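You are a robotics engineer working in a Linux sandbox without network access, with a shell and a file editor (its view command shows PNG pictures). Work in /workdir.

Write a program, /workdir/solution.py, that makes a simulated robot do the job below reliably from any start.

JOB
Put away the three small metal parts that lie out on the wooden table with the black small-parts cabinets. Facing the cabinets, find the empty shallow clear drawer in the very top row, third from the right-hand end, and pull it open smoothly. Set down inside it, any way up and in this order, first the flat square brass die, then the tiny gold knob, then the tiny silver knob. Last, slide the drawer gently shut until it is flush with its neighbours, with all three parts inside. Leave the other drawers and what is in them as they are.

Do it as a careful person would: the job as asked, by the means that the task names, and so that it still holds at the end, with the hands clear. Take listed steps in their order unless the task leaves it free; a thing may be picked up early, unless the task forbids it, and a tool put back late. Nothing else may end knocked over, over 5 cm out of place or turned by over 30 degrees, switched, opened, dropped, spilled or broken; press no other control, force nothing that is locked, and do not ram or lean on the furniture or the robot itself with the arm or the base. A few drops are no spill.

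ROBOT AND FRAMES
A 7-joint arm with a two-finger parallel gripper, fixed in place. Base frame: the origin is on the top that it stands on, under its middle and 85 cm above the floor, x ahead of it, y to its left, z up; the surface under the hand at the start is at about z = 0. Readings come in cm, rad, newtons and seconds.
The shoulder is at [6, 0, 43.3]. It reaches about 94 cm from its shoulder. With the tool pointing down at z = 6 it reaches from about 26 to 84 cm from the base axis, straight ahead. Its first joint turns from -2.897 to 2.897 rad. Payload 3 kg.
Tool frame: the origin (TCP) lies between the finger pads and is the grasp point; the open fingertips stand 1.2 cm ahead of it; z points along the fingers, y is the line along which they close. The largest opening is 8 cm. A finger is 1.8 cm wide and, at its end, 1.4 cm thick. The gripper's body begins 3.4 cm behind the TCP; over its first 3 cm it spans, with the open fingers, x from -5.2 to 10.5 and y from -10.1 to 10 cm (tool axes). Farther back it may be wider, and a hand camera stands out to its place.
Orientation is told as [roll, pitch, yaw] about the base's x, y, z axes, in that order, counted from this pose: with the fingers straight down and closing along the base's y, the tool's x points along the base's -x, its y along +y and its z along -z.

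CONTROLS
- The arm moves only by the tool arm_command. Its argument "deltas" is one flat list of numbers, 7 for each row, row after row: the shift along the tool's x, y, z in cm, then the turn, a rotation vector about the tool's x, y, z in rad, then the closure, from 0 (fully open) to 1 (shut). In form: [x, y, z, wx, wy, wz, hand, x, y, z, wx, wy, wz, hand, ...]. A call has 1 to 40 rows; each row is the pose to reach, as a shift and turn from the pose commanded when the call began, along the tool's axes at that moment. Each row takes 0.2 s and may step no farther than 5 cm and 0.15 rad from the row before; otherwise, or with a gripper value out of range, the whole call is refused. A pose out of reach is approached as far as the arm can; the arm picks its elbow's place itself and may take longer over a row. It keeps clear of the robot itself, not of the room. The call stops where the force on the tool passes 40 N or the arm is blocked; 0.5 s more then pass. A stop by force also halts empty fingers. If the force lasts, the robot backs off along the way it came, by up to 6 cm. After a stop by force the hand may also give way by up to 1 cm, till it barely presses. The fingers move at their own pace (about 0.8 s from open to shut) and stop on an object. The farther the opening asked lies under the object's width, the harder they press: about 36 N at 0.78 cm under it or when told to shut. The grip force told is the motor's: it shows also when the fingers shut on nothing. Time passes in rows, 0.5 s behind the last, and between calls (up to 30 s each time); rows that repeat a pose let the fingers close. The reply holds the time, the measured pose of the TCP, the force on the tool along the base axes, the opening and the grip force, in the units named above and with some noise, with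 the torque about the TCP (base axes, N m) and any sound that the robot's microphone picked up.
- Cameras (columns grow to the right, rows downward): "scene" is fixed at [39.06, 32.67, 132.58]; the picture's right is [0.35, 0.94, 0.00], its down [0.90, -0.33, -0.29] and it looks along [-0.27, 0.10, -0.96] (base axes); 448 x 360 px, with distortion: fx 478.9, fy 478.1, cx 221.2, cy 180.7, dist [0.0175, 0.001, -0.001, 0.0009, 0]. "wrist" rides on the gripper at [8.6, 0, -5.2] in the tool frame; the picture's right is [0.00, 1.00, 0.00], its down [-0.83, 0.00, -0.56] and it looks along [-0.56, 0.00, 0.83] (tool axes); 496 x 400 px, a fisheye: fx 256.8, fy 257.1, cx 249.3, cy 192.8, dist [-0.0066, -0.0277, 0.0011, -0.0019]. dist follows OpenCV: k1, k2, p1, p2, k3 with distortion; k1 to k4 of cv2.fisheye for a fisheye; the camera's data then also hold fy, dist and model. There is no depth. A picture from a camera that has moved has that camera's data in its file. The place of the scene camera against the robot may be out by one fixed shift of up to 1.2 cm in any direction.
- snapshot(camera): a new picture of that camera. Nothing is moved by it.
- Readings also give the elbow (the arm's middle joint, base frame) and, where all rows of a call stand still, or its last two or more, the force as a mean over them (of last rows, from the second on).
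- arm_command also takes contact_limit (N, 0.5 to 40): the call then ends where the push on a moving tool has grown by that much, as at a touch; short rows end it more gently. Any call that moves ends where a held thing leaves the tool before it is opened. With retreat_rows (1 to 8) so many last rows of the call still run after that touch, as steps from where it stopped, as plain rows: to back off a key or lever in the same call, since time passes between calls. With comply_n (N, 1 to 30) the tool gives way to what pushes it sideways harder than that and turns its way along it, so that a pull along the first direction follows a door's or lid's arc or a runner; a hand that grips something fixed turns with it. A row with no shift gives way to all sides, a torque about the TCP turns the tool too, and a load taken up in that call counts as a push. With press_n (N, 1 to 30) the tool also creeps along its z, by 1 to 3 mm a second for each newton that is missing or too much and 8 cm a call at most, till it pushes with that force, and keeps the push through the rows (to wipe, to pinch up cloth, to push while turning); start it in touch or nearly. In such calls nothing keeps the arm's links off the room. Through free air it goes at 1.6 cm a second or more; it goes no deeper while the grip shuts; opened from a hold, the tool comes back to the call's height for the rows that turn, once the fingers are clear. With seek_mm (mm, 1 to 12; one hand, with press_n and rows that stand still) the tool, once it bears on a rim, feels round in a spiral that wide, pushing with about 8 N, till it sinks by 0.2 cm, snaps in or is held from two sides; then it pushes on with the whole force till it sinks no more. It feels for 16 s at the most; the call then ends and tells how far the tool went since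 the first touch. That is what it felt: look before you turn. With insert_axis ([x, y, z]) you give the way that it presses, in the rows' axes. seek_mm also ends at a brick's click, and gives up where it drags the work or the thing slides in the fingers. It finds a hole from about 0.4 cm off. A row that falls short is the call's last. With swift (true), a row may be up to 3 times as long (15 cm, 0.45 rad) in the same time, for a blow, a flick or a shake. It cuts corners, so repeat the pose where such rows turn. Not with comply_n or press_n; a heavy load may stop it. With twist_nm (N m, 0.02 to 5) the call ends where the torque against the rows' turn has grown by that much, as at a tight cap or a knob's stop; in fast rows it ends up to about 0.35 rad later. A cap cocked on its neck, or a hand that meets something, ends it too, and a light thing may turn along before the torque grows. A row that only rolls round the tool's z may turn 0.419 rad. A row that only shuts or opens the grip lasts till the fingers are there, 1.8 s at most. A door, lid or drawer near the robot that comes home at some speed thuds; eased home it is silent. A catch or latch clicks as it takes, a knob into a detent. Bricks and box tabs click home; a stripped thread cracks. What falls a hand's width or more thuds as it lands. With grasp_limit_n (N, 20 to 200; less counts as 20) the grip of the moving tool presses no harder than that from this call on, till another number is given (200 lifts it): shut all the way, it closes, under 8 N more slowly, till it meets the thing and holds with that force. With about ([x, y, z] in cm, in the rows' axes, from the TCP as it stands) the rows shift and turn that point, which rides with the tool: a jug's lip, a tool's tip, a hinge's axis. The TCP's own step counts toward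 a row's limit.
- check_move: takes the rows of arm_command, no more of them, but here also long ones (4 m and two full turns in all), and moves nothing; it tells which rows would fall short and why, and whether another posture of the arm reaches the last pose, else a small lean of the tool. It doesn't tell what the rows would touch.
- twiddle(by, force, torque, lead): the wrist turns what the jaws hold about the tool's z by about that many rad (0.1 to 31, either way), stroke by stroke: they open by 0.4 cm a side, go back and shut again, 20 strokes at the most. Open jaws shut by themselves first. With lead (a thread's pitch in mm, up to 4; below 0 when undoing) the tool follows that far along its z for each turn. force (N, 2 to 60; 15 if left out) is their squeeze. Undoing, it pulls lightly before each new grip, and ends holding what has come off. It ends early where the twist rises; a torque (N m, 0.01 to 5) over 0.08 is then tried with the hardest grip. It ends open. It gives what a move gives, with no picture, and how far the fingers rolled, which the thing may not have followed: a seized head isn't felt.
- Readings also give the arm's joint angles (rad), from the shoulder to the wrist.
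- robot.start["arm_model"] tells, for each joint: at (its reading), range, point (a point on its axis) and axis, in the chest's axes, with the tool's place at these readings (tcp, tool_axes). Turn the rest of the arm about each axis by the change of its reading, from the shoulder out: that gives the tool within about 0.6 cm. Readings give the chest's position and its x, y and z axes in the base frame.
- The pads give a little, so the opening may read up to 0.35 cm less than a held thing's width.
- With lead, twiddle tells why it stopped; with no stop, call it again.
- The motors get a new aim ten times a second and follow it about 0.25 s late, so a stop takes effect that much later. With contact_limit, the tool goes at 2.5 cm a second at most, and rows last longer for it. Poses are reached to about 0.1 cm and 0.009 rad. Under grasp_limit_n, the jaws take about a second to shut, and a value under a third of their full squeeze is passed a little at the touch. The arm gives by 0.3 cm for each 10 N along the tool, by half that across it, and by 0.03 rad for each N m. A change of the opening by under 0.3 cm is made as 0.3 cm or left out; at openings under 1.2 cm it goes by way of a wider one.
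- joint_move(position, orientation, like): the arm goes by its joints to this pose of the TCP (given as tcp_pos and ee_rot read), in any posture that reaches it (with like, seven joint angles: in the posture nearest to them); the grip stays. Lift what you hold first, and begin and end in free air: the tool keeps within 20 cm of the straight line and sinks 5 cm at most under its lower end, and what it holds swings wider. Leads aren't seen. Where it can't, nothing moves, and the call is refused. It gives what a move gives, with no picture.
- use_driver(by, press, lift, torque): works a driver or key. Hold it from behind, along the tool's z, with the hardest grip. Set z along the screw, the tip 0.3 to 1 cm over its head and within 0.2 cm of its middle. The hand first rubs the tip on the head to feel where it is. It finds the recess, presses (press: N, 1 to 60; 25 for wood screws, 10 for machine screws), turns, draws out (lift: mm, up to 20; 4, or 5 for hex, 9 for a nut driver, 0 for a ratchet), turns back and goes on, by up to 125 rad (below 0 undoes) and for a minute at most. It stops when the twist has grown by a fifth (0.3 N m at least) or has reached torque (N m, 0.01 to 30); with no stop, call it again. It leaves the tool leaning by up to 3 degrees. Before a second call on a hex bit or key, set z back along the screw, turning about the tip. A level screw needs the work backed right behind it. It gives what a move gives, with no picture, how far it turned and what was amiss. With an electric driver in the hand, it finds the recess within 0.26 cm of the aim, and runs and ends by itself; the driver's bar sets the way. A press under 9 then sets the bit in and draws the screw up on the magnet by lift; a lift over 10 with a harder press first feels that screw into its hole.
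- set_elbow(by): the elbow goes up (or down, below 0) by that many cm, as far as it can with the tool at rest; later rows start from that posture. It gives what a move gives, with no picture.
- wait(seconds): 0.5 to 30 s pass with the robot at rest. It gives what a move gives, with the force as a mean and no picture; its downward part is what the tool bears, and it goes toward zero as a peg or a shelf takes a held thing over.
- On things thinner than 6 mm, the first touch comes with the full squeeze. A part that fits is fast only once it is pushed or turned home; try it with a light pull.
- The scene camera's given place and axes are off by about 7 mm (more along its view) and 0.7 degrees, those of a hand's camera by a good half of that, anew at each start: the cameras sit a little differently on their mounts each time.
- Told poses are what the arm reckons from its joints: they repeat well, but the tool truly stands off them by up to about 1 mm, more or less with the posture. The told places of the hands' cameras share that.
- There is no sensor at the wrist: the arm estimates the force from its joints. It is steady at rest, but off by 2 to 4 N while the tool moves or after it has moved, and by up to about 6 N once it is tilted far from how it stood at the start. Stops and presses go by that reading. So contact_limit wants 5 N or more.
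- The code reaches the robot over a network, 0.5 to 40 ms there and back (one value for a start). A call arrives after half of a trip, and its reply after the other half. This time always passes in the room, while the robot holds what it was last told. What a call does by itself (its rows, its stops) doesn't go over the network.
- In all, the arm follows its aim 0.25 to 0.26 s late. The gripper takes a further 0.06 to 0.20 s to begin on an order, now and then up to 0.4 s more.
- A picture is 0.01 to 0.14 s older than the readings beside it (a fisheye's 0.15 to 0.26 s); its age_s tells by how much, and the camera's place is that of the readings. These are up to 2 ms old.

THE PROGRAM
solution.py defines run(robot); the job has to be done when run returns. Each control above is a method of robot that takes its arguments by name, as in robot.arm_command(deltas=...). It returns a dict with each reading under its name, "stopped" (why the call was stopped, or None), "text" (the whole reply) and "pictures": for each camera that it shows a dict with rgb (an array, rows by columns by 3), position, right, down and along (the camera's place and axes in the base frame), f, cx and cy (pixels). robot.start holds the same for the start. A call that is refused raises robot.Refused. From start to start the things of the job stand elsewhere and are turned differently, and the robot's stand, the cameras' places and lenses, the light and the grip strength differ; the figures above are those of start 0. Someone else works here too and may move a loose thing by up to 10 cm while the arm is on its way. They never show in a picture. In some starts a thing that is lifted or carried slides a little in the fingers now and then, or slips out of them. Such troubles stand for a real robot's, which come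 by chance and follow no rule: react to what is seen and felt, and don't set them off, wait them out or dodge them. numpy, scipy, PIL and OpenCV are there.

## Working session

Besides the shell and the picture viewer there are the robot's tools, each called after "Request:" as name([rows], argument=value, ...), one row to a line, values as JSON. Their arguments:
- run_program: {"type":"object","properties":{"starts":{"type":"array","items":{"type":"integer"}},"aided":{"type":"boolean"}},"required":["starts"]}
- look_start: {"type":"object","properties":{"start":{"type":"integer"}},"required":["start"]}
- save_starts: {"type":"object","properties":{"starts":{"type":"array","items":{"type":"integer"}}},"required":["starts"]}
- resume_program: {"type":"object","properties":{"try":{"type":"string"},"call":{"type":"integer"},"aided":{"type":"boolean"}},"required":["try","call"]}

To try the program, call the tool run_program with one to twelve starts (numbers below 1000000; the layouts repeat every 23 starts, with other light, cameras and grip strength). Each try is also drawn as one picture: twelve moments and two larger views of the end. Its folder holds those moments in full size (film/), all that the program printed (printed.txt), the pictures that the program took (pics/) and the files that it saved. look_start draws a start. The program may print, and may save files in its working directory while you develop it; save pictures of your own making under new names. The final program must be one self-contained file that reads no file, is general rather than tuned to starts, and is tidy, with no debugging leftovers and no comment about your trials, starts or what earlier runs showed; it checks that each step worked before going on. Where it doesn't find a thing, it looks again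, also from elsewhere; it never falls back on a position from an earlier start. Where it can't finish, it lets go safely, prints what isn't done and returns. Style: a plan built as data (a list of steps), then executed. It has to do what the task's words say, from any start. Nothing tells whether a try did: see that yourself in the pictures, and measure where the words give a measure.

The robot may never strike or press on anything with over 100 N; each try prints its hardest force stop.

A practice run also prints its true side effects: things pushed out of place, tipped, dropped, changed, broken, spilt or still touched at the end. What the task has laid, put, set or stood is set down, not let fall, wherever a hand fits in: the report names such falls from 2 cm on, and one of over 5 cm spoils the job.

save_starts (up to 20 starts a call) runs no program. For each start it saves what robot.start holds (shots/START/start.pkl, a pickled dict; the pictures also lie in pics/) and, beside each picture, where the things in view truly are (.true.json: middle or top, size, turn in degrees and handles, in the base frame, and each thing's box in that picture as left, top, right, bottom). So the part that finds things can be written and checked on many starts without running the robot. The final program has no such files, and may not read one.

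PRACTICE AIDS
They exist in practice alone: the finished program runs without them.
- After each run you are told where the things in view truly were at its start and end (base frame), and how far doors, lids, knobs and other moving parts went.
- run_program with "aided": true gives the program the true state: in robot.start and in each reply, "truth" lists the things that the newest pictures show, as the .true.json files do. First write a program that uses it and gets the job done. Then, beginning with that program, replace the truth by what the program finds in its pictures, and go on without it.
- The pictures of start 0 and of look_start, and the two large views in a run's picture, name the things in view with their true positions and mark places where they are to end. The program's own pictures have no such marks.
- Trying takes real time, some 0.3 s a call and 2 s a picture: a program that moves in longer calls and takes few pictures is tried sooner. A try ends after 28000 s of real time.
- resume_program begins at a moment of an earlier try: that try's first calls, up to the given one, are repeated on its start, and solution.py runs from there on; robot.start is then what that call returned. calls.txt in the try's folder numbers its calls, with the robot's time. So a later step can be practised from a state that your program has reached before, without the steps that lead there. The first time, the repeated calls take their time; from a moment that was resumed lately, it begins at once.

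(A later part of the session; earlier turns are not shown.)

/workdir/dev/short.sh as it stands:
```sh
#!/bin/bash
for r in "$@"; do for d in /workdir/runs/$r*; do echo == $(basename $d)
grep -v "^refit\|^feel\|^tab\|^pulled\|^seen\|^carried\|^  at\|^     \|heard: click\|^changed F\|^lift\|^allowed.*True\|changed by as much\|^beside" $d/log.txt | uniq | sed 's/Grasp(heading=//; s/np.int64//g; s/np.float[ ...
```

Request:
run_program(starts=[158,204,163,227])

```text
start 158: the program ran to its end; ended at 810 s after 649 calls; force stops 0; side effects: none; picture: runs/044_start158/film.png
truly, at the start (base frame, cm): third top second small parts cabinet drawer middle [30.2, 39.5, 54.9], slid to 0.0 (shut 0.0, open 12.5); brass die middle [29.4, -2.2, 0.6], turned 44.0 degrees; lid knob middle [54.1, 11.9, 1.1], turned 64.0 degrees; third top third small parts cabinet drawer middle [39.9, 39.5, 54.9], slid to 0.0 (shut 0.0, open 12.5); third top right small parts cabinet drawer middle [49.6, 39.5, 54.9], slid to 0.0 (shut 0.0, open 12.5)
truly, at the end (base frame, cm): third top second small parts cabinet drawer middle [30.2, 39.5, 54.9], slid to 0.0 (shut 0.0, open 12.5); brass die middle [34.4, 6.2, 2.0], turned 28.0 degrees; lid knob middle [8.4, 10.0, 1.1], turned 174.0 degrees; satin lining middle [51.7, 0.7, 0.1], its own corners [[59.1, 7.5, 0.1], [45.3, 7.9, 0.1], [44.5, -5.9, 0.1], [58.3, -6.2, 0.2]], 100% lying open; third third small parts cabinet drawer middle [39.9, 39.5, 10.2], slid to 0.0 (shut 0.0, open 12.5); third second small parts cabinet drawer middle [30.2, 39.5, 10.2], slid to 0.0 (shut 0.0, open 12.5); second third small parts cabinet drawer middle [39.9, 39.5, 17.5], slid to 0.0 (shut 0.0, open 12.5); box hinge leaf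 middle [39.9, 39.0, 1.2], turned to 0.0 degrees (shut 0.0, open 150.0); bottom third small parts cabinet drawer middle [39.9, 39.5, 2.9], slid to 0.0 (shut 0.0, open 12.5); second second small parts cabinet drawer middle [30.2, 39.5, 17.5], slid to 0.0 (shut 0.0, open 12.5); bottom second small parts cabinet drawer middle [30.2, 39.5, 2.9], slid to 0.0 (shut 0.0, open 12.5); box hinge middle [39.9, 40.1, 1.5], turned 180.0 degrees; third right small parts cabinet drawer middle [49.6, 39.5, 10.2], slid to 0.0 (shut 0.0, open 12.5); top third small parts cabinet drawer middle [39.9, 39.5, 24.8], slid to 0.0 (shut 0.0, open 12.5); second right small parts cabinet drawer middle [49.6, 39.5, 17.5], slid to 0.0 (shut 0.0, open 12.5); bottom right small parts cabinet drawer middle [49.6, 39.5, 2.9], slid to 0.0 (shut 0.0, open 12.5)
truly, parts that move: third top second small parts cabinet drawer slides from 0 (shut) to 125 (open) mm: 0 at the start, 0 to 0 on the way, 0 at the end; third top third small parts cabinet drawer slides from 0 (shut) to 125 (open) mm: 0 at the start, 0 to 0 on the way, 0 at the end; third top right small parts cabinet drawer slides from 0 (shut) to 125 (open) mm: 0 at the start, 0 to 0 on the way, 0 at the end; third second third small parts cabinet drawer slides from 0 (shut) to 125 (open) mm: 0 at the start, 0 to 0 on the way, 0 at the end; third second right small parts cabinet drawer slides from 0 (shut) to 125 (open) mm: 0 at the start, 0 to 0 on the way, 0 at the end; third second second small parts cabinet drawer slides from 0 (shut) to 125 (open) mm: 0 at the start, 0 to 0 on the way, 0 at the end; third third third small parts cabinet drawer slides from 0 (shut) to 125 (open) mm: 0 at the start, 0 to 0 on the way, 0 at the end; third third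 right small parts cabinet drawer slides from 0 (shut) to 125 (open) mm: 0 at the start, 0 to 0 on the way, 0 at the end
Could not make sure that the gold knob is within reach: the gold knob lies out of the hand's reach.
Could not make sure that the gold knob is within reach: the gold knob lies out of the hand's reach.
Not done: make sure that the gold knob is within reach; make sure that the silver knob is within reach; pull the drawer open; put the brass die into the drawer; put the gold knob into the drawer; put the silver knob into the drawer; slide the drawer shut.

start 204: the program ran to its end; ended at 534 s after 343 calls; force stops 0; side effects: none; picture: runs/044_start204/film.png
truly, at the start (base frame, cm): third top second small parts cabinet drawer middle [30.2, 39.5, 54.9], slid to 0.0 (shut 0.0, open 12.5); brass die middle [29.4, -2.2, 0.6], turned 44.0 degrees; third top second small parts cabinet drawer inside top [30.2, 39.6, 53.2], turned 0.0 degrees; lid knob middle [54.1, 11.9, 1.1], turned 64.0 degrees; third top right small parts cabinet drawer middle [49.6, 39.5, 54.9], slid to 0.0 (shut 0.0, open 12.5); third top third small parts cabinet drawer middle [39.9, 39.5, 54.9], slid to 0.0 (shut 0.0, open 12.5); lid knob middle [39.9, 39.6, 54.3], turned 180.0 degrees; third second right small parts cabinet drawer middle [49.6, 39.5, 47.6], slid to 0.0 (shut 0.0, open 12.5); third second third small parts cabinet drawer middle [39.9, 39.5, 47.6], slid to 0.0 (shut 0.0, open 12.5); third second second small parts cabinet drawer middle [30.2, 39.5, 47.6], slid to 0.0 (shut 0.0, open 12.5); third top left small parts cabinet drawer middle [20.5, 39.5, 54.9], slid to 0.0 (shut 0.0, open 12.5)
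truly, at the end (base frame, cm): third top second small parts cabinet drawer middle [30.2, 39.5, 54.9], slid to -0.0 (shut 0.0, open 12.5); third top left small parts cabinet drawer middle [20.5, 39.5, 54.9], slid to 0.0 (shut 0.0, open 12.5); third top third small parts cabinet drawer middle [39.9, 39.5, 54.9], slid to 0.0 (shut 0.0, open 12.5); lid knob middle [39.9, 39.6, 54.3], turned 180.0 degrees; third second second small parts cabinet drawer middle [30.2, 39.5, 47.6], slid to 0.0 (shut 0.0, open 12.5); third second left small parts cabinet drawer middle [20.5, 39.5, 47.6], slid to 0.0 (shut 0.0, open 12.5); third second third small parts cabinet drawer middle [39.9, 39.5, 47.6], slid to 0.0 (shut 0.0, open 12.5); third top right small parts cabinet drawer middle [49.6, 39.5, 54.9], slid to 0.0 (shut 0.0, open 12.5); third third second small parts cabinet drawer middle [30.2, 39.5, 40.3], slid to 0.0 (shut 0.0, open 12.5); third third left small parts cabinet drawer middle [20.5, 39.5, 40.3], slid to 0.0 (shut 0.0, open 12.5); third third third small parts cabinet drawer middle [39.9, 39.5, 40.3], slid to 0.0 (shut 0.0, open 12.5); third second right small parts cabinet drawer middle [49.6, 39.5, 47.6], slid to 0.0 (shut 0.0, open 12.5); fourth top right small parts cabinet drawer middle [4.6, 39.5, 54.9], slid to 0.0 (shut 0.0, open 12.5); third third right small parts cabinet drawer middle [49.6, 39.5, 40.3], slid to 0.0 (shut 0.0, open 12.5); third bottom second small parts cabinet drawer middle [30.2, 39.5, 33.0], slid to 0.0 (shut 0.0, open 12.5); fourth second right small parts cabinet drawer middle [4.6, 39.5, 47.6], slid to 0.0 (shut 0.0, open 12.5)
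truly, parts that move: third top second small parts cabinet drawer slides from 0 (shut) to 125 (open) mm: 0 at the start, 0 to 122.3 on the way, -0 at the end; third top right small parts cabinet drawer slides from 0 (shut) to 125 (open) mm: 0 at the start, 0 to 0 on the way, 0 at the end; third top third small parts cabinet drawer slides from 0 (shut) to 125 (open) mm: 0 at the start, 0 to 0 on the way, 0 at the end; third second right small parts cabinet drawer slides from 0 (shut) to 125 (open) mm: 0 at the start, 0 to 0 on the way, 0 at the end; third second third small parts cabinet drawer slides from 0 (shut) to 125 (open) mm: 0 at the start, 0 to 0 on the way, 0 at the end; third second second small parts cabinet drawer slides from 0 (shut) to 125 (open) mm: 0 at the start, 0 to 0 on the way, 0 at the end; third top left small parts cabinet drawer slides from 0 (shut) to 125 (open) mm: 0 at the start, 0 to 0 on the way, 0 at the end; third third third small parts cabinet drawer slides from 0 (shut) to 125 (open) mm: 0 at the start, 0 to 0 on the way, 0 at the end
The three parts are in the drawer, and it is shut.

start 163: the program ran to its end; ended at 456 s after 276 calls; force stops 0; side effects: none; picture: runs/044_start163/film.png
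truly, at the start (base frame, cm): third top second small parts cabinet drawer middle [30.2, 39.5, 54.9], slid to 0.0 (shut 0.0, open 12.5); brass die middle [26.0, -0.2, 0.6], turned -30.0 degrees; lid knob middle [30.9, -1.8, 1.1], turned -2.0 degrees; third top left small parts cabinet drawer middle [20.5, 39.5, 54.9], slid to 0.0 (shut 0.0, open 12.5); third top third small parts cabinet drawer middle [39.9, 39.5, 54.9], slid to 0.0 (shut 0.0, open 12.5); lid knob middle [39.9, 39.6, 54.3], turned 180.0 degrees; third second second small parts cabinet drawer middle [30.2, 39.5, 47.6], slid to 0.0 (shut 0.0, open 12.5); third top right small parts cabinet drawer middle [49.6, 39.5, 54.9], slid to 0.0 (shut 0.0, open 12.5); third second left small parts cabinet drawer middle [20.5, 39.5, 47.6], slid to 0.0 (shut 0.0, open 12.5); third second third small parts cabinet drawer middle [39.9, 39.5, 47.6], slid to 0.0 (shut 0.0, open 12.5); fourth top right small parts cabinet drawer middle [4.6, 39.5, 54.9], slid to 0.0 (shut 0.0, open 12.5); third second right small parts cabinet drawer middle [49.6, 39.5, 47.6], slid to 0.0 (shut 0.0, open 12.5); third third second small parts cabinet drawer middle [30.2, 39.5, 40.3], slid to 0.0 (shut 0.0, open 12.5); third third left small parts cabinet drawer middle [20.5, 39.5, 40.3], slid to 0.0 (shut 0.0, open 12.5); fourth second right small parts cabinet drawer middle [4.6, 39.5, 47.6], slid to 0.0 (shut 0.0, open 12.5); third third third small parts cabinet drawer middle [39.9, 39.5, 40.3], slid to 0.0 (shut 0.0, open 12.5)
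truly, at the end (base frame, cm): third top second small parts cabinet drawer middle [30.2, 39.5, 54.9], slid to 0.0 (shut 0.0, open 12.5); brass die middle [30.1, 40.0, 53.8], turned -4.0 degrees; third top left small parts cabinet drawer middle [20.5, 39.5, 54.9], slid to 0.0 (shut 0.0, open 12.5); third top third small parts cabinet drawer middle [39.9, 39.5, 54.9], slid to 0.0 (shut 0.0, open 12.5); lid knob middle [39.9, 39.6, 54.3], turned 180.0 degrees; third second second small parts cabinet drawer middle [30.2, 39.5, 47.6], slid to 0.0 (shut 0.0, open 12.5); third second left small parts cabinet drawer middle [20.5, 39.5, 47.6], slid to 0.0 (shut 0.0, open 12.5); third second third small parts cabinet drawer middle [39.9, 39.5, 47.6], slid to 0.0 (shut 0.0, open 12.5); third top right small parts cabinet drawer middle [49.6, 39.5, 54.9], slid to 0.0 (shut 0.0, open 12.5); third third second small parts cabinet drawer middle [30.2, 39.5, 40.3], slid to 0.0 (shut 0.0, open 12.5); third third left small parts cabinet drawer middle [20.5, 39.5, 40.3], slid to 0.0 (shut 0.0, open 12.5); third third third small parts cabinet drawer middle [39.9, 39.5, 40.3], slid to 0.0 (shut 0.0, open 12.5); third second right small parts cabinet drawer middle [49.6, 39.5, 47.6], slid to 0.0 (shut 0.0, open 12.5); fourth top right small parts cabinet drawer middle [4.6, 39.5, 54.9], slid to 0.0 (shut 0.0, open 12.5); fourth second right small parts cabinet drawer middle [4.6, 39.5, 47.6], slid to 0.0 (shut 0.0, open 12.5); third third right small parts cabinet drawer middle [49.6, 39.5, 40.3], slid to 0.0 (shut 0.0, open 12.5)
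truly, parts that move: third top second small parts cabinet drawer slides from 0 (shut) to 125 (open) mm: 0 at the start, 0 to 122.8 on the way, 0 at the end; third top left small parts cabinet drawer slides from 0 (shut) to 125 (open) mm: 0 at the start, 0 to 0 on the way, 0 at the end; third top third small parts cabinet drawer slides from 0 (shut) to 125 (open) mm: 0 at the start, 0 to 0 on the way, 0 at the end; third second second small parts cabinet drawer slides from 0 (shut) to 125 (open) mm: 0 at the start, 0 to 0 on the way, 0 at the end; third top right small parts cabinet drawer slides from 0 (shut) to 125 (open) mm: 0 at the start, 0 to 0 on the way, 0 at the end; third second left small parts cabinet drawer slides from 0 (shut) to 125 (open) mm: 0 at the start, 0 to 0 on the way, 0 at the end; third second third small parts cabinet drawer slides from 0 (shut) to 125 (open) mm: 0 at the start, 0 to 0 on the way, 0 at the end; fourth top right small parts cabinet drawer slides from 0 (shut) to 125 (open) mm: 0 at the start, 0 to 0 on the way, 0 at the end
The three parts are in the drawer, and it is shut.

start 227: the program ran to its end; ended at 796 s after 637 calls; force stops 0; side effects: none; picture: runs/044_start227/film.png
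truly, at the start (base frame, cm): third top second small parts cabinet drawer middle [30.2, 39.5, 54.9], slid to 0.0 (shut 0.0, open 12.5); brass die middle [29.4, -2.2, 0.6], turned 44.0 degrees; lid knob middle [54.1, 11.9, 1.1], turned 64.0 degrees; fourth top right small parts cabinet drawer middle [4.6, 39.5, 54.9], slid to 0.0 (shut 0.0, open 12.5); third top left small parts cabinet drawer middle [20.5, 39.5, 54.9], slid to 0.0 (shut 0.0, open 12.5); fourth top third small parts cabinet drawer middle [-5.1, 39.5, 54.9], slid to 0.0 (shut 0.0, open 12.5); fourth second right small parts cabinet drawer middle [4.6, 39.5, 47.6], slid to 0.0 (shut 0.0, open 12.5); third second left small parts cabinet drawer middle [20.5, 39.5, 47.6], slid to 0.0 (shut 0.0, open 12.5); fourth second third small parts cabinet drawer middle [-5.1, 39.5, 47.6], slid to 0.0 (shut 0.0, open 12.5); fourth top second small parts cabinet drawer middle [-14.8, 39.5, 54.9], slid to 0.0 (shut 0.0, open 12.5); fourth third right small parts cabinet drawer middle [4.6, 39.5, 40.3], slid to 0.0 (shut 0.0, open 12.5); third second second small parts cabinet drawer middle [30.2, 39.5, 47.6], slid to 0.0 (shut 0.0, open 12.5); third third left small parts cabinet drawer middle [20.5, 39.5, 40.3], slid to 0.0 (shut 0.0, open 12.5); fourth second second small parts cabinet drawer middle [-14.8, 39.5, 47.6], slid to 0.0 (shut 0.0, open 12.5); fourth third third small parts cabinet drawer middle [-5.1, 39.5, 40.3], slid to 0.0 (shut 0.0, open 12.5); third top third small parts cabinet drawer middle [39.9, 39.5, 54.9], slid to 0.0 (shut 0.0, open 12.5)
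truly, at the end (base frame, cm): third top second small parts cabinet drawer middle [30.2, 39.5, 54.9], slid to 0.0 (shut 0.0, open 12.5); brass die middle [34.5, 6.1, 2.0], turned 90.0 degrees; lid knob middle [8.4, 10.0, 1.1], turned 174.0 degrees; lid knob middle [54.1, 11.9, 1.1], turned 64.0 degrees; satin lining middle [51.7, 0.6, 0.1], its own corners [[59.1, 7.5, 0.1], [45.3, 7.8, 0.1], [44.5, -5.9, 0.1], [58.3, -6.2, 0.2]], 100% lying open; third third small parts cabinet drawer middle [39.9, 39.5, 10.2], slid to 0.0 (shut 0.0, open 12.5); second third small parts cabinet drawer middle [39.9, 39.5, 17.5], slid to 0.0 (shut 0.0, open 12.5); third second small parts cabinet drawer middle [30.2, 39.5, 10.2], slid to 0.0 (shut 0.0, open 12.5); box hinge leaf middle [39.9, 39.0, 1.2], turned to 0.0 degrees (shut 0.0, open 150.0); bottom third small parts cabinet drawer middle [39.9, 39.5, 2.9], slid to 0.0 (shut 0.0, open 12.5); bottom second small parts cabinet drawer middle [30.2, 39.5, 2.9], slid to 0.0 (shut 0.0, open 12.5); box hinge middle [39.9, 40.0, 1.5], turned 180.0 degrees; third right small parts cabinet drawer middle [49.6, 39.5, 10.2], slid to 0.0 (shut 0.0, open 12.5); top third small parts cabinet drawer middle [39.9, 39.5, 24.8], slid to 0.0 (shut 0.0, open 12.5); second right small parts cabinet drawer middle [49.6, 39.5, 17.5], slid to 0.0 (shut 0.0, open 12.5); bottom right small parts cabinet drawer middle [49.6, 39.5, 2.9], slid to 0.0 (shut 0.0, open 12.5)
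truly, parts that move: third top second small parts cabinet drawer slides from 0 (shut) to 125 (open) mm: 0 at the start, 0 to 0 on the way, 0 at the end; fourth top right small parts cabinet drawer slides from 0 (shut) to 125 (open) mm: 0 at the start, 0 to 0 on the way, 0 at the end; third top left small parts cabinet drawer slides from 0 (shut) to 125 (open) mm: 0 at the start, 0 to 0 on the way, 0 at the end; fourth top third small parts cabinet drawer slides from 0 (shut) to 125 (open) mm: 0 at the start, 0 to 0 on the way, 0 at the end; fourth second right small parts cabinet drawer slides from 0 (shut) to 125 (open) mm: 0 at the start, 0 to 0 on the way, 0 at the end; third second left small parts cabinet drawer slides from 0 (shut) to 125 (open) mm: 0 at the start, 0 to 0 on the way, 0 at the end; fourth second third small parts cabinet drawer slides from 0 (shut) to 125 (open) mm: 0 at the start, 0 to 0 on the way, 0 at the end; fourth top second small parts cabinet drawer slides from 0 (shut) to 125 (open) mm: 0 at the start, 0 to 0 on the way, 0 at the end
Could not make sure that the gold knob is within reach: the gold knob lies out of the hand's reach.
Could not make sure that the gold knob is within reach: the gold knob lies out of the hand's reach.
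Not done: make sure that the gold knob is within reach; make sure that the silver knob is within reach; pull the drawer open; put the brass die into the drawer; put the gold knob into the drawer; put the silver knob into the drawer; slide the drawer shut.
```

```bash
cd /workdir; dev/short.sh 044 | grep -v "^lowered\|^grip [13]\|^mismatch"
```

```text
== 044_start158
found 3 'gold' [8.8 9.87 1.45] None 0.79
found 1 'gold' [ 8.61 10.08 1.45] None 0.90
close 224 tilt=50 'die' [29.56 -2.03 0.6 ] 44 0.80
found 1 'die' [34.63 6.34 2. ] 1 0.85
close 91 tilt=0 reach=2.34 'die' [34.56 6.82 0.6 ] 4 0.58
close 94 tilt=50 'die' [34.7 6.26 2. ] 0 0.76
close 90 tilt=0 reach=2.34 'die' [34.52 6.84 0.6 ] 3 0.56
close 93 tilt=50 'die' [34.69 6.25 2. ] -1 0.76
close 89 tilt=0 reach=2.34 'die' [34.52 6.83 0.6 ] 2 0.56
close 92 tilt=50 'die' [34.68 6.28 2. ] -1 0.78
close 89 tilt=0 reach=2.34 'die' [34.54 6.86 0.6 ] 2 0.56
close 92 tilt=50 'die' [34.64 6.28 2. ] -1 0.78
close 89 tilt=0 reach=2.34 'die' [34.53 6.87 0.6 ] 2 0.56
found 1 'gold' [ 8.63 10.14 1.45] None 0.88
close 92 tilt=50 'die' [34.68 6.26 2. ] -1 0.77
close 89 tilt=0 reach=2.34 'die' [34.58 6.84 0.6 ] 2 0.55
close 92 tilt=50 'die' [34.66 6.27 2. ] -1 0.77
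close 89 tilt=0 reach=2.34 'die' [34.5 6.85 0.6 ] 2 0.56
close 92 tilt=50 'die' [34.69 6.26 2. ] -1 0.75
close 89 tilt=0 reach=2.34 'die' [34.52 6.85 0.6 ] 2 0.56
close 92 tilt=50 'die' [34.7 6.27 2. ] -1 0.76
close 89 tilt=0 reach=2.34 'die' [34.56 6.84 0.6 ] 2 0.56
close 92 tilt=50 'die' [34.68 6.25 2. ] -1 0.78
close 89 tilt=0 reach=2.34 'die' [34.53 6.87 0.6 ] 2 0.57
found 1 'gold' [ 8.59 10.1 1.45] None 0.84
close 92 tilt=50 'die' [34.68 6.26 2. ] 0 0.77
close 90 tilt=0 reach=2.34 'die' [34.53 6.85 0.6 ] 3 0.57
close 93 tilt=50 'die' [34.7 6.26 2. ] 0 0.77
close 90 tilt=0 reach=2.34 'die' [34.52 6.81 0.6 ] 3 0.57
close 93 tilt=50 'die' [34.67 6.28 2. ] 0 0.76
close 90 tilt=0 reach=2.34 'die' [34.56 6.86 0.6 ] 3 0.56
close 93 tilt=50 'die' [34.69 6.26 2. ] -1 0.77
close 89 tilt=0 reach=2.34 'die' [34.51 6.85 0.6 ] 2 0.56
close 92 tilt=50 'die' [34.66 6.25 2. ] 0 0.77
close 90 tilt=0 reach=2.34 'die' [34.53 6.86 0.6 ] 3 0.55
found 1 'gold' [8.75 9.87 1.45] None 0.80
close 93 tilt=50 'die' [34.68 6.26 2. ] -1 0.77
close 89 tilt=0 reach=2.34 'die' [34.52 6.84 0.6 ] 2 0.57
close 92 tilt=50 'die' [34.69 6.27 2. ] 0 0.77
close 90 tilt=0 reach=2.34 'die' [34.56 6.9 0.6 ] 3 0.55
close 93 tilt=50 'die' [34.68 6.25 2. ] -1 0.77
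close 89 tilt=0 reach=2.34 'die' [34.56 6.86 0.6 ] 2 0.55
close 92 tilt=50 'die' [34.69 6.28 2. ] -1 0.77
close 89 tilt=0 reach=2.34 'die' [34.56 6.88 0.6 ] 2 0.56
close 92 tilt=50 'die' [34.69 6.26 2. ] -1 0.77
close 89 tilt=0 reach=2.34 'die' [34.53 6.86 0.6 ] 2 0.56
found 1 'gold' [ 8.58 10.05 1.45] None 0.77
close 92 tilt=50 'die' [34.67 6.25 2. ] -1 0.77
close 89 tilt=0 reach=2.34 'die' [34.54 6.85 0.6 ] 2 0.56
close 92 tilt=50 'die' [34.64 6.24 2. ] -1 0.77
close 89 tilt=0 reach=2.34 'die' [34.58 6.83 0.6 ] 2 0.56
close 92 tilt=50 'die' [34.63 6.27 2. ] -1 0.77
close 89 tilt=0 reach=2.34 'die' [34.55 6.83 0.6 ] 2 0.57
close 92 tilt=50 'die' [34.68 6.26 2. ] -1 0.77
close 89 tilt=0 reach=2.34 'die' [34.53 6.81 0.6 ] 2 0.56
close 92 tilt=50 'die' [34.68 6.27 2. ] -1 0.78
close 89 tilt=0 reach=2.34 'die' [34.56 6.82 0.6 ] 2 0.56
found 1 'gold' [8.67 9.95 1.45] None 0.87
Could not make sure that the gold knob is within reach: the gold knob lies out of the hand's reach.
found 3 'gold' [ 8.47 10.14 1.45] None 0.79
found 1 'gold' [8.76 9.82 1.45] None 0.75
close 92 tilt=50 'die' [34.69 6.25 2. ] 0 0.78
close 90 tilt=0 reach=2.34 'die' [34.52 6.86 0.6 ] 3 0.54
close 93 tilt=50 'die' [34.66 6.25 2. ] 0 0.78
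close 90 tilt=0 reach=2.34 'die' [34.53 6.87 0.6 ] 3 0.55
close 93 tilt=50 'die' [34.64 6.26 2. ] -1 0.77
close 89 tilt=0 reach=2.34 'die' [34.57 6.82 0.6 ] 2 0.55
close 92 tilt=50 'die' [34.66 6.25 2. ] -1 0.77
close 89 tilt=0 reach=2.34 'die' [34.54 6.83 0.6 ] 2 0.57
close 92 tilt=50 'die' [34.66 6.25 2. ] 0 0.77
close 90 tilt=0 reach=2.34 'die' [34.51 6.82 0.6 ] 3 0.54
found 1 'gold' [ 8.56 10.1 1.45] None 0.90
close 93 tilt=50 'die' [34.67 6.26 2. ] 0 0.77
close 90 tilt=0 reach=2.34 'die' [34.57 6.87 0.6 ] 3 0.56
close 93 tilt=50 'die' [34.67 6.26 2. ] -1 0.77
close 89 tilt=0 reach=2.34 'die' [34.51 6.85 0.6 ] 2 0.57
close 92 tilt=50 'die' [34.67 6.27 2. ] -1 0.77
close 89 tilt=0 reach=2.34 'die' [34.57 6.89 0.6 ] 2 0.54
close 92 tilt=50 'die' [34.66 6.27 2. ] -1 0.77
close 89 tilt=0 reach=2.34 'die' [34.55 6.82 0.6 ] 2 0.59
close 92 tilt=50 'die' [34.68 6.26 2. ] 0 0.77
close 90 tilt=0 reach=2.34 'die' [34.55 6.85 0.6 ] 3 0.55
found 1 'gold' [ 8.65 10.07 1.45] None 0.81
close 93 tilt=50 'die' [34.66 6.25 2. ] 0 0.78
close 90 tilt=0 reach=2.34 'die' [34.52 6.91 0.6 ] 3 0.52
close 93 tilt=50 'die' [34.68 6.25 2. ] 0 0.76
close 90 tilt=0 reach=2.34 'die' [34.5 6.84 0.6 ] 3 0.54
close 93 tilt=50 'die' [34.68 6.26 2. ] 0 0.77
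close 90 tilt=0 reach=2.34 'die' [34.52 6.84 0.6 ] 3 0.55
close 93 tilt=50 'die' [34.68 6.29 2. ] 0 0.78
close 90 tilt=0 reach=2.34 'die' [34.55 6.84 0.6 ] 3 0.55
close 93 tilt=50 'die' [34.65 6.27 2. ] -1 0.77
close 89 tilt=0 reach=2.34 'die' [34.54 6.84 0.6 ] 2 0.56
found 1 'gold' [8.48 9.96 1.45] None 0.79
close 92 tilt=50 'die' [34.67 6.26 2. ] 0 0.78
close 90 tilt=0 reach=2.34 'die' [34.48 6.84 0.6 ] 3 0.54
close 93 tilt=50 'die' [34.68 6.26 2. ] 0 0.77
close 90 tilt=0 reach=2.34 'die' [34.56 6.87 0.6 ] 3 0.55
close 93 tilt=50 'die' [34.68 6.27 2. ] 0 0.77
close 90 tilt=0 reach=2.34 'die' [34.56 6.88 0.6 ] 3 0.55
close 93 tilt=50 'die' [34.66 6.23 2. ] -1 0.77
close 89 tilt=0 reach=2.34 'die' [34.55 6.84 0.6 ] 2 0.56
close 92 tilt=50 'die' [34.66 6.27 2. ] -1 0.78
close 89 tilt=0 reach=2.34 'die' [34.55 6.81 0.6 ] 2 0.55
found 1 'gold' [ 8.55 10.15 1.45] None 0.83
close 92 tilt=50 'die' [34.67 6.26 2. ] 0 0.76
close 90 tilt=0 reach=2.34 'die' [34.54 6.87 0.6 ] 3 0.56
close 93 tilt=50 'die' [34.67 6.27 2. ] 0 0.77
close 90 tilt=0 reach=2.34 'die' [34.5 6.86 0.6 ] 3 0.55
close 93 tilt=50 'die' [34.71 6.24 2. ] 0 0.76
close 90 tilt=0 reach=2.34 'die' [34.55 6.86 0.6 ] 3 0.56
close 93 tilt=50 'die' [34.67 6.25 2. ] -1 0.78
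close 89 tilt=0 reach=2.34 'die' [34.48 6.86 0.6 ] 2 0.55
close 92 tilt=50 'die' [34.68 6.27 2. ] -1 0.76
close 89 tilt=0 reach=2.34 'die' [34.54 6.82 0.6 ] 2 0.56
found 1 'gold' [8.68 9.86 1.45] None 0.80
Could not make sure that the gold knob is within reach: the gold knob lies out of the hand's reach.
Not done: make sure that the gold knob is within reach; make sure that the silver knob is within reach; pull t
== 044_start163
found 1 'silver' [ 9.08 11.35 1.45] None 0.68
close 150 tilt=33 'die' [26.05 -0.43 0.6 ] 59 0.92
found 1 'die' [38.14 5.85 0.6 ] 45 0.84
close 135 tilt=50 'die' [38.2 5.87 0.6 ] 45 0.86
found 1 'die' [38.37 5.75 2. ] -1 0.79
close 269 tilt=0 reach=2.34 'die' [38.39 5.71 2. ] 0 0.68
rake [ 9.08 11.35 1.45] None [11.5 11.35 3.65]
found 1 'die' [30.35 9.76 0.6 ] 0 0.82
found 1 'silver' [10.81 11.46 1.45] None 0.62
close 180 tilt=50 'die' [30.33 9.73 0.6 ] 0 0.82
found 1 'die' [38.19 9.81 2. ] 47 0.78
close 317 tilt=0 reach=2.34 'die' [38.27 9.79 2. ] 45 0.70
rake [10.81 11.46 1.45] None [13.13 11.46 3.65]
found 1 'die' [30.46 9.66 0.6 ] 0 0.86
found 1 'silver' [21.06 11.58 0.75] 183 0.70
close 180 tilt=33 'die' [30.44 9.63 0.6 ] 1 0.88
changed 19.25
close 220.35 tilt=0 'gold' [30.97 -2.03 1.45] None 0.76
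changed 2.63
close 183 tilt=48 'silver' [21.22 11.56 0.75] 177 0.65
changed 3.11
refused it found no way there; nothing moved
The three parts are in the drawer and it is shut.
== 044_start204
found 2 'gold' [8.6 9.81 1.45] None 0.78
found 1 'gold' [8.7 9.75 1.45] None 0.73
close 224 tilt=50 'die' [29.54 -2.11 0.6 ] 45 0.86
 ! 60.2 the held thing left the tool; [36.5 4.69 12.08] 0.0
dropped at [36.52 4.65 12.07]
found 1 'die' [41.61 4.28 0.6 ] 24 0.90
close 114 tilt=50 'die' [41.62 4.27 0.6 ] 25 0.91
 ! 80.5 stopped in row 7: the held thing left the tool; [43.15 0.93 4.23] 0.0
dropped at [44.5 -1.95 8.03]
found 1 'die' [42.4 3.14 0.6 ] 25 0.90
close 115 tilt=50 'die' [42.39 3.1 0.6 ] 24 0.91
found 1 'die' [38.6 2.18 2. ] -1 0.87
close 269 tilt=0 reach=2.34 'die' [38.59 2.15 2. ] 1 0.81
rake [8.7 9.75 1.45] None [11.52 10.95 3.65]
found 1 'die' [30.46 10.16 0.6 ] 0 0.89
found 1 'gold' [10.93 9.9 1.45] None 0.56
close 180 tilt=54 reach=0.7 'gold' [10.95 9.98 1.45] None 0.79
allowed 0.34 False
found 1 'gold' [10.93 9.9 1.45] None 0.74
close 180 tilt=50 'die' [30.46 10.16 0.6 ] 1 0.89
found 1 'die' [38.64 10.11 2. ] -1 0.84
close 269 tilt=0 reach=2.34 'die' [38.6 10.11 2. ] 0 0.75
rake [10.93 9.9 1.45] None [13.25 9.9 3.65]
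found 1 'die' [30.66 10.18 0.6 ] 0 0.90
found 1 'gold' [23.28 10.63 0.75] 214 0.66
close 180 tilt=33 'die' [30.67 10.18 0.6 ] 0 0.89
 ! 348.3 stopped in row 7: the held thing left the tool; [35.43 10.23 8.82] 1.78
dropped at [35.44 10.24 8.81]
found 1 'die' [34.14 10.54 0.6 ] 20 0.89
close 200 tilt=33 'die' [34.16 10.54 0.6 ] 20 0.86
 ! 369.1 the held thing left the tool; [47.25 7.78 17.95] 0.0
 ~ 369.1 ['heard: thud']
dropped at [47.04 7.8 17.65]
changed 0.0
found 1 'die' [48.04 9.99 0.6 ] 3 0.86
close 93 tilt=33 'die' [48.06 9.97 0.6 ] 3 0.88
changed 19.47
close 187.88 tilt=33 'gold' [22.75 9.85 1.45] None 0.90
changed 2.84
close -166.24 tilt=0 'silver' [54.3 11.91 1.45] None 0.72
changed 4.18
The three parts are in the drawer and it is shut.
== 044_start227
found 1 'gold' [8.93 9.8 1.45] None 0.79
close 225 tilt=50 'die' [29.59 -2.14 0.6 ] 44 0.80
found 1 'die' [34.66 6.18 2. ] 0 0.87
close 90 tilt=0 reach=2.34 'die' [34.6 6.94 0.6 ] 4 0.54
close 94 tilt=50 'die' [34.7 6.13 2. ] 1 0.79
close 91 tilt=0 reach=2.34 'die' [34.75 6.84 0.6 ] -1 0.56
close 89 tilt=50 'die' [34.7 6.13 2. ] 1 0.80
close 91 tilt=0 reach=2.34 'die' [34.57 6.89 0.6 ] 4 0.54
close 94 tilt=50 'die' [34.67 6.15 2. ] 0 0.80
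close 90 tilt=0 reach=2.34 'die' [34.78 6.9 0.6 ] 0 0.53
close 90 tilt=50 'die' [34.69 6.16 2. ] 0 0.81
close 90 tilt=0 reach=2.34 'die' [34.72 6.83 0.6 ] -2 0.55
found 1 'gold' [ 8.29 10.02 1.45] None 0.79
close 88 tilt=50 'die' [34.71 6.14 2. ] 1 0.79
close 91 tilt=0 reach=2.34 'die' [34.74 6.83 0.6 ] -1 0.53
close 89 tilt=50 'die' [34.7 6.15 2. ] 0 0.80
close 90 tilt=0 reach=2.34 'die' [34.56 6.86 0.6 ] 3 0.55
close 93 tilt=50 'die' [34.66 6.13 2. ] 0 0.81
close 90 tilt=0 reach=2.34 'die' [34.73 6.83 0.6 ] -1 0.55
close 89 tilt=50 'die' [34.68 6.15 2. ] 1 0.80
close 91 tilt=0 reach=2.34 'die' [34.74 6.85 0.6 ] -1 0.55
close 89 tilt=50 'die' [34.69 6.14 2. ] 0 0.80
close 90 tilt=0 reach=2.34 'die' [34.56 6.84 0.6 ] 3 0.55
found 1 'gold' [8.76 9.72 1.45] None 0.76
close 93 tilt=50 'die' [34.7 6.12 2. ] 0 0.80
close 90 tilt=0 reach=2.34 'die' [34.74 6.82 0.6 ] -1 0.55
close 89 tilt=50 'die' [34.68 6.14 2. ] 0 0.80
close 90 tilt=0 reach=2.34 'die' [34.79 6.86 0.6 ] 1 0.54
close 91 tilt=50 'die' [34.68 6.13 2. ] -1 0.80
close 89 tilt=0 reach=2.34 'die' [34.78 6.84 0.6 ] 0 0.56
close 90 tilt=50 'die' [34.69 6.14 2. ] 1 0.80
close 91 tilt=0 reach=2.34 'die' [34.64 6.87 0.6 ] 4 0.55
close 94 tilt=50 'die' [34.68 6.14 2. ] 1 0.80
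close 91 tilt=0 reach=2.34 'die' [34.57 6.88 0.6 ] 4 0.55
found 1 'gold' [8.56 9.97 1.45] None 0.80
close 94 tilt=50 'die' [34.69 6.14 2. ] 0 0.80
close 90 tilt=0 reach=2.34 'die' [34.53 6.9 0.6 ] 3 0.54
close 93 tilt=50 'die' [34.68 6.16 2. ] 0 0.80
close 90 tilt=0 reach=2.34 'die' [34.75 6.82 0.6 ] -2 0.56
close 88 tilt=50 'die' [34.7 6.13 2. ] 1 0.81
close 91 tilt=0 reach=2.34 'die' [34.75 6.87 0.6 ] -1 0.55
close 89 tilt=50 'die' [34.68 6.14 2. ] 1 0.80
close 91 tilt=0 reach=2.34 'die' [34.72 6.82 0.6 ] -1 0.55
close 89 tilt=50 'die' [34.68 6.15 2. ] 0 0.80
close 90 tilt=0 reach=2.34 'die' [34.76 6.86 0.6 ] 88 0.54
found 1 'gold' [8.67 9.75 1.45] None 0.72
close 88 tilt=50 'die' [34.69 6.14 2. ] 1 0.80
close 91 tilt=0 reach=2.34 'die' [34.55 6.89 0.6 ] 4 0.55
close 94 tilt=50 'die' [34.7 6.14 2. ] 1 0.79
close 91 tilt=0 reach=2.34 'die' [34.71 6.84 0.6 ] -2 0.55
close 88 tilt=50 'die' [34.69 6.12 2. ] 1 0.80
close 91 tilt=0 reach=2.34 'die' [34.6 6.89 0.6 ] 4 0.53
close 94 tilt=50 'die' [34.68 6.14 2. ] 0 0.80
close 90 tilt=0 reach=2.34 'die' [34.57 6.91 0.6 ] 3 0.52
close 93 tilt=50 'die' [34.69 6.12 2. ] 0 0.80
close 90 tilt=0 reach=2.34 'die' [34.75 6.84 0.6 ] 89 0.54
found 1 'gold' [ 8.41 10.09 1.45] None 0.80
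Could not make sure that the gold knob is within reach: the gold knob lies out of the hand's reach.
found 3 'gold' [ 8.54 10.07 1.45] None 0.84
found 1 'gold' [ 8.47 10.03 1.45] None 0.81
close 89 tilt=50 'die' [34.7 6.12 2. ] 1 0.79
close 91 tilt=0 reach=2.34 'die' [34.76 6.9 0.6 ] 1 0.52
close 91 tilt=50 'die' [34.68 6.12 2. ] -1 0.79
close 89 tilt=0 reach=2.34 'die' [34.58 6.86 0.6 ] 3 0.55
close 93 tilt=50 'die' [34.69 6.15 2. ] 0 0.81
close 90 tilt=0 reach=2.34 'die' [34.74 6.82 0.6 ] -1 0.56
close 89 tilt=50 'die' [34.68 6.14 2. ] 0 0.80
close 90 tilt=0 reach=2.34 'die' [34.76 6.88 0.6 ] 1 0.54
close 91 tilt=50 'die' [34.7 6.15 2. ] -1 0.80
close 89 tilt=0 reach=2.34 'die' [34.59 6.86 0.6 ] 2 0.56
found 1 'gold' [8.71 9.79 1.45] None 0.76
close 92 tilt=50 'die' [34.67 6.16 2. ] 0 0.80
close 90 tilt=0 reach=2.34 'die' [34.75 6.84 0.6 ] -1 0.55
close 89 tilt=50 'die' [34.69 6.14 2. ] 1 0.80
close 91 tilt=0 reach=2.34 'die' [34.74 6.87 0.6 ] 1 0.55
close 91 tilt=50 'die' [34.68 6.13 2. ] -1 0.79
close 89 tilt=0 reach=2.34 'die' [34.57 6.89 0.6 ] 3 0.55
close 93 tilt=50 'die' [34.66 6.13 2. ] 0 0.80
close 90 tilt=0 reach=2.34 'die' [34.55 6.87 0.6 ] 3 0.54
close 93 tilt=50 'die' [34.67 6.11 2. ] 0 0.81
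close 90 tilt=0 reach=2.34 'die' [34.55 6.84 0.6 ] 3 0.55
found 1 'gold' [8.57 9.96 1.45] None 0.77
close 93 tilt=50 'die' [34.68 6.13 2. ] 0 0.81
close 90 tilt=0 reach=2.34 'die' [34.73 6.84 0.6 ] -1 0.54
close 89 tilt=50 'die' [34.69 6.15 2. ] 1 0.80
close 91 tilt=0 reach=2.34 'die' [34.76 6.84 0.6 ] -2 0.55
close 88 tilt=50 'die' [34.7 6.13 2. ] 1 0.81
close 91 tilt=0 reach=2.34 'die' [34.78 6.83 0.6 ] 1 0.56
close 91 tilt=50 'die' [34.69 6.13 2. ] 1 0.81
close 91 tilt=0 reach=2.34 'die' [34.76 6.84 0.6 ] -1 0.55
close 89 tilt=50 'die' [34.7 6.14 2. ] 1 0.79
close 91 tilt=0 reach=2.34 'die' [34.74 6.85 0.6 ] -1 0.56
found 1 'gold' [8.61 9.95 1.45] None 0.77
close 89 tilt=50 'die' [34.69 6.11 2. ] 0 0.80
close 90 tilt=0 reach=2.34 'die' [34.78 6.87 0.6 ] 0 0.55
close 90 tilt=50 'die' [34.7 6.13 2. ] 1 0.80
close 91 tilt=0 reach=2.34 'die' [34.74 6.85 0.6 ] -1 0.56
close 89 tilt=50 'die' [34.66 6.11 2. ] 1 0.80
close 91 tilt=0 reach=2.34 'die' [34.6 6.86 0.6 ] 4 0.54
close 94 tilt=50 'die' [34.68 6.15 2. ] 0 0.80
close 90 tilt=0 reach=2.34 'die' [34.74 6.83 0.6 ] -1 0.56
close 89 tilt=50 'die' [34.7 6.15 2. ] 1 0.80
close 91 tilt=0 reach=2.34 'die' [34.75 6.81 0.6 ] -1 0.57
found 1 'gold' [8.68 9.7 1.45] None 0.75
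close 89 tilt=50 'die' [34.69 6.14 2. ] 1 0.81
close 91 tilt=0 reach=2.34 'die' [34.75 6.83 0.6 ] -2 0.56
close 88 tilt=50 'die' [34.68 6.14 2. ] 0 0.80
close 90 tilt=0 reach=2.34 'die' [34.58 6.91 0.6 ] 3 0.55
close 93 tilt=50 'die' [34.68 6.13 2. ] 0 0.80
close 90 tilt=0 reach=2.34 'die' [34.53 6.85 0.6 ] 3 0.55
close 93 tilt=50 'die' [34.69 6.15 2. ] 0 0.81
close 90 tilt=0 reach=2.34 'die' [34.76 6.85 0.6 ] -1 0.56
close 89 tilt=50 'die' [34.69 6.13 2. ] 1 0.79
close 91 tilt=0 reach=2.34 'die' [34.79 6.82 0.6 ] -1 0.56
found 1 'gold' [8.75 9.76 1.45] None 0.77
Could not make sure that the gold knob is within reach: the gold knob lies out of the hand's reach.
Not done: make sure that the gold knob is within reach; make sure that the silver knob is within reach; pull t
```

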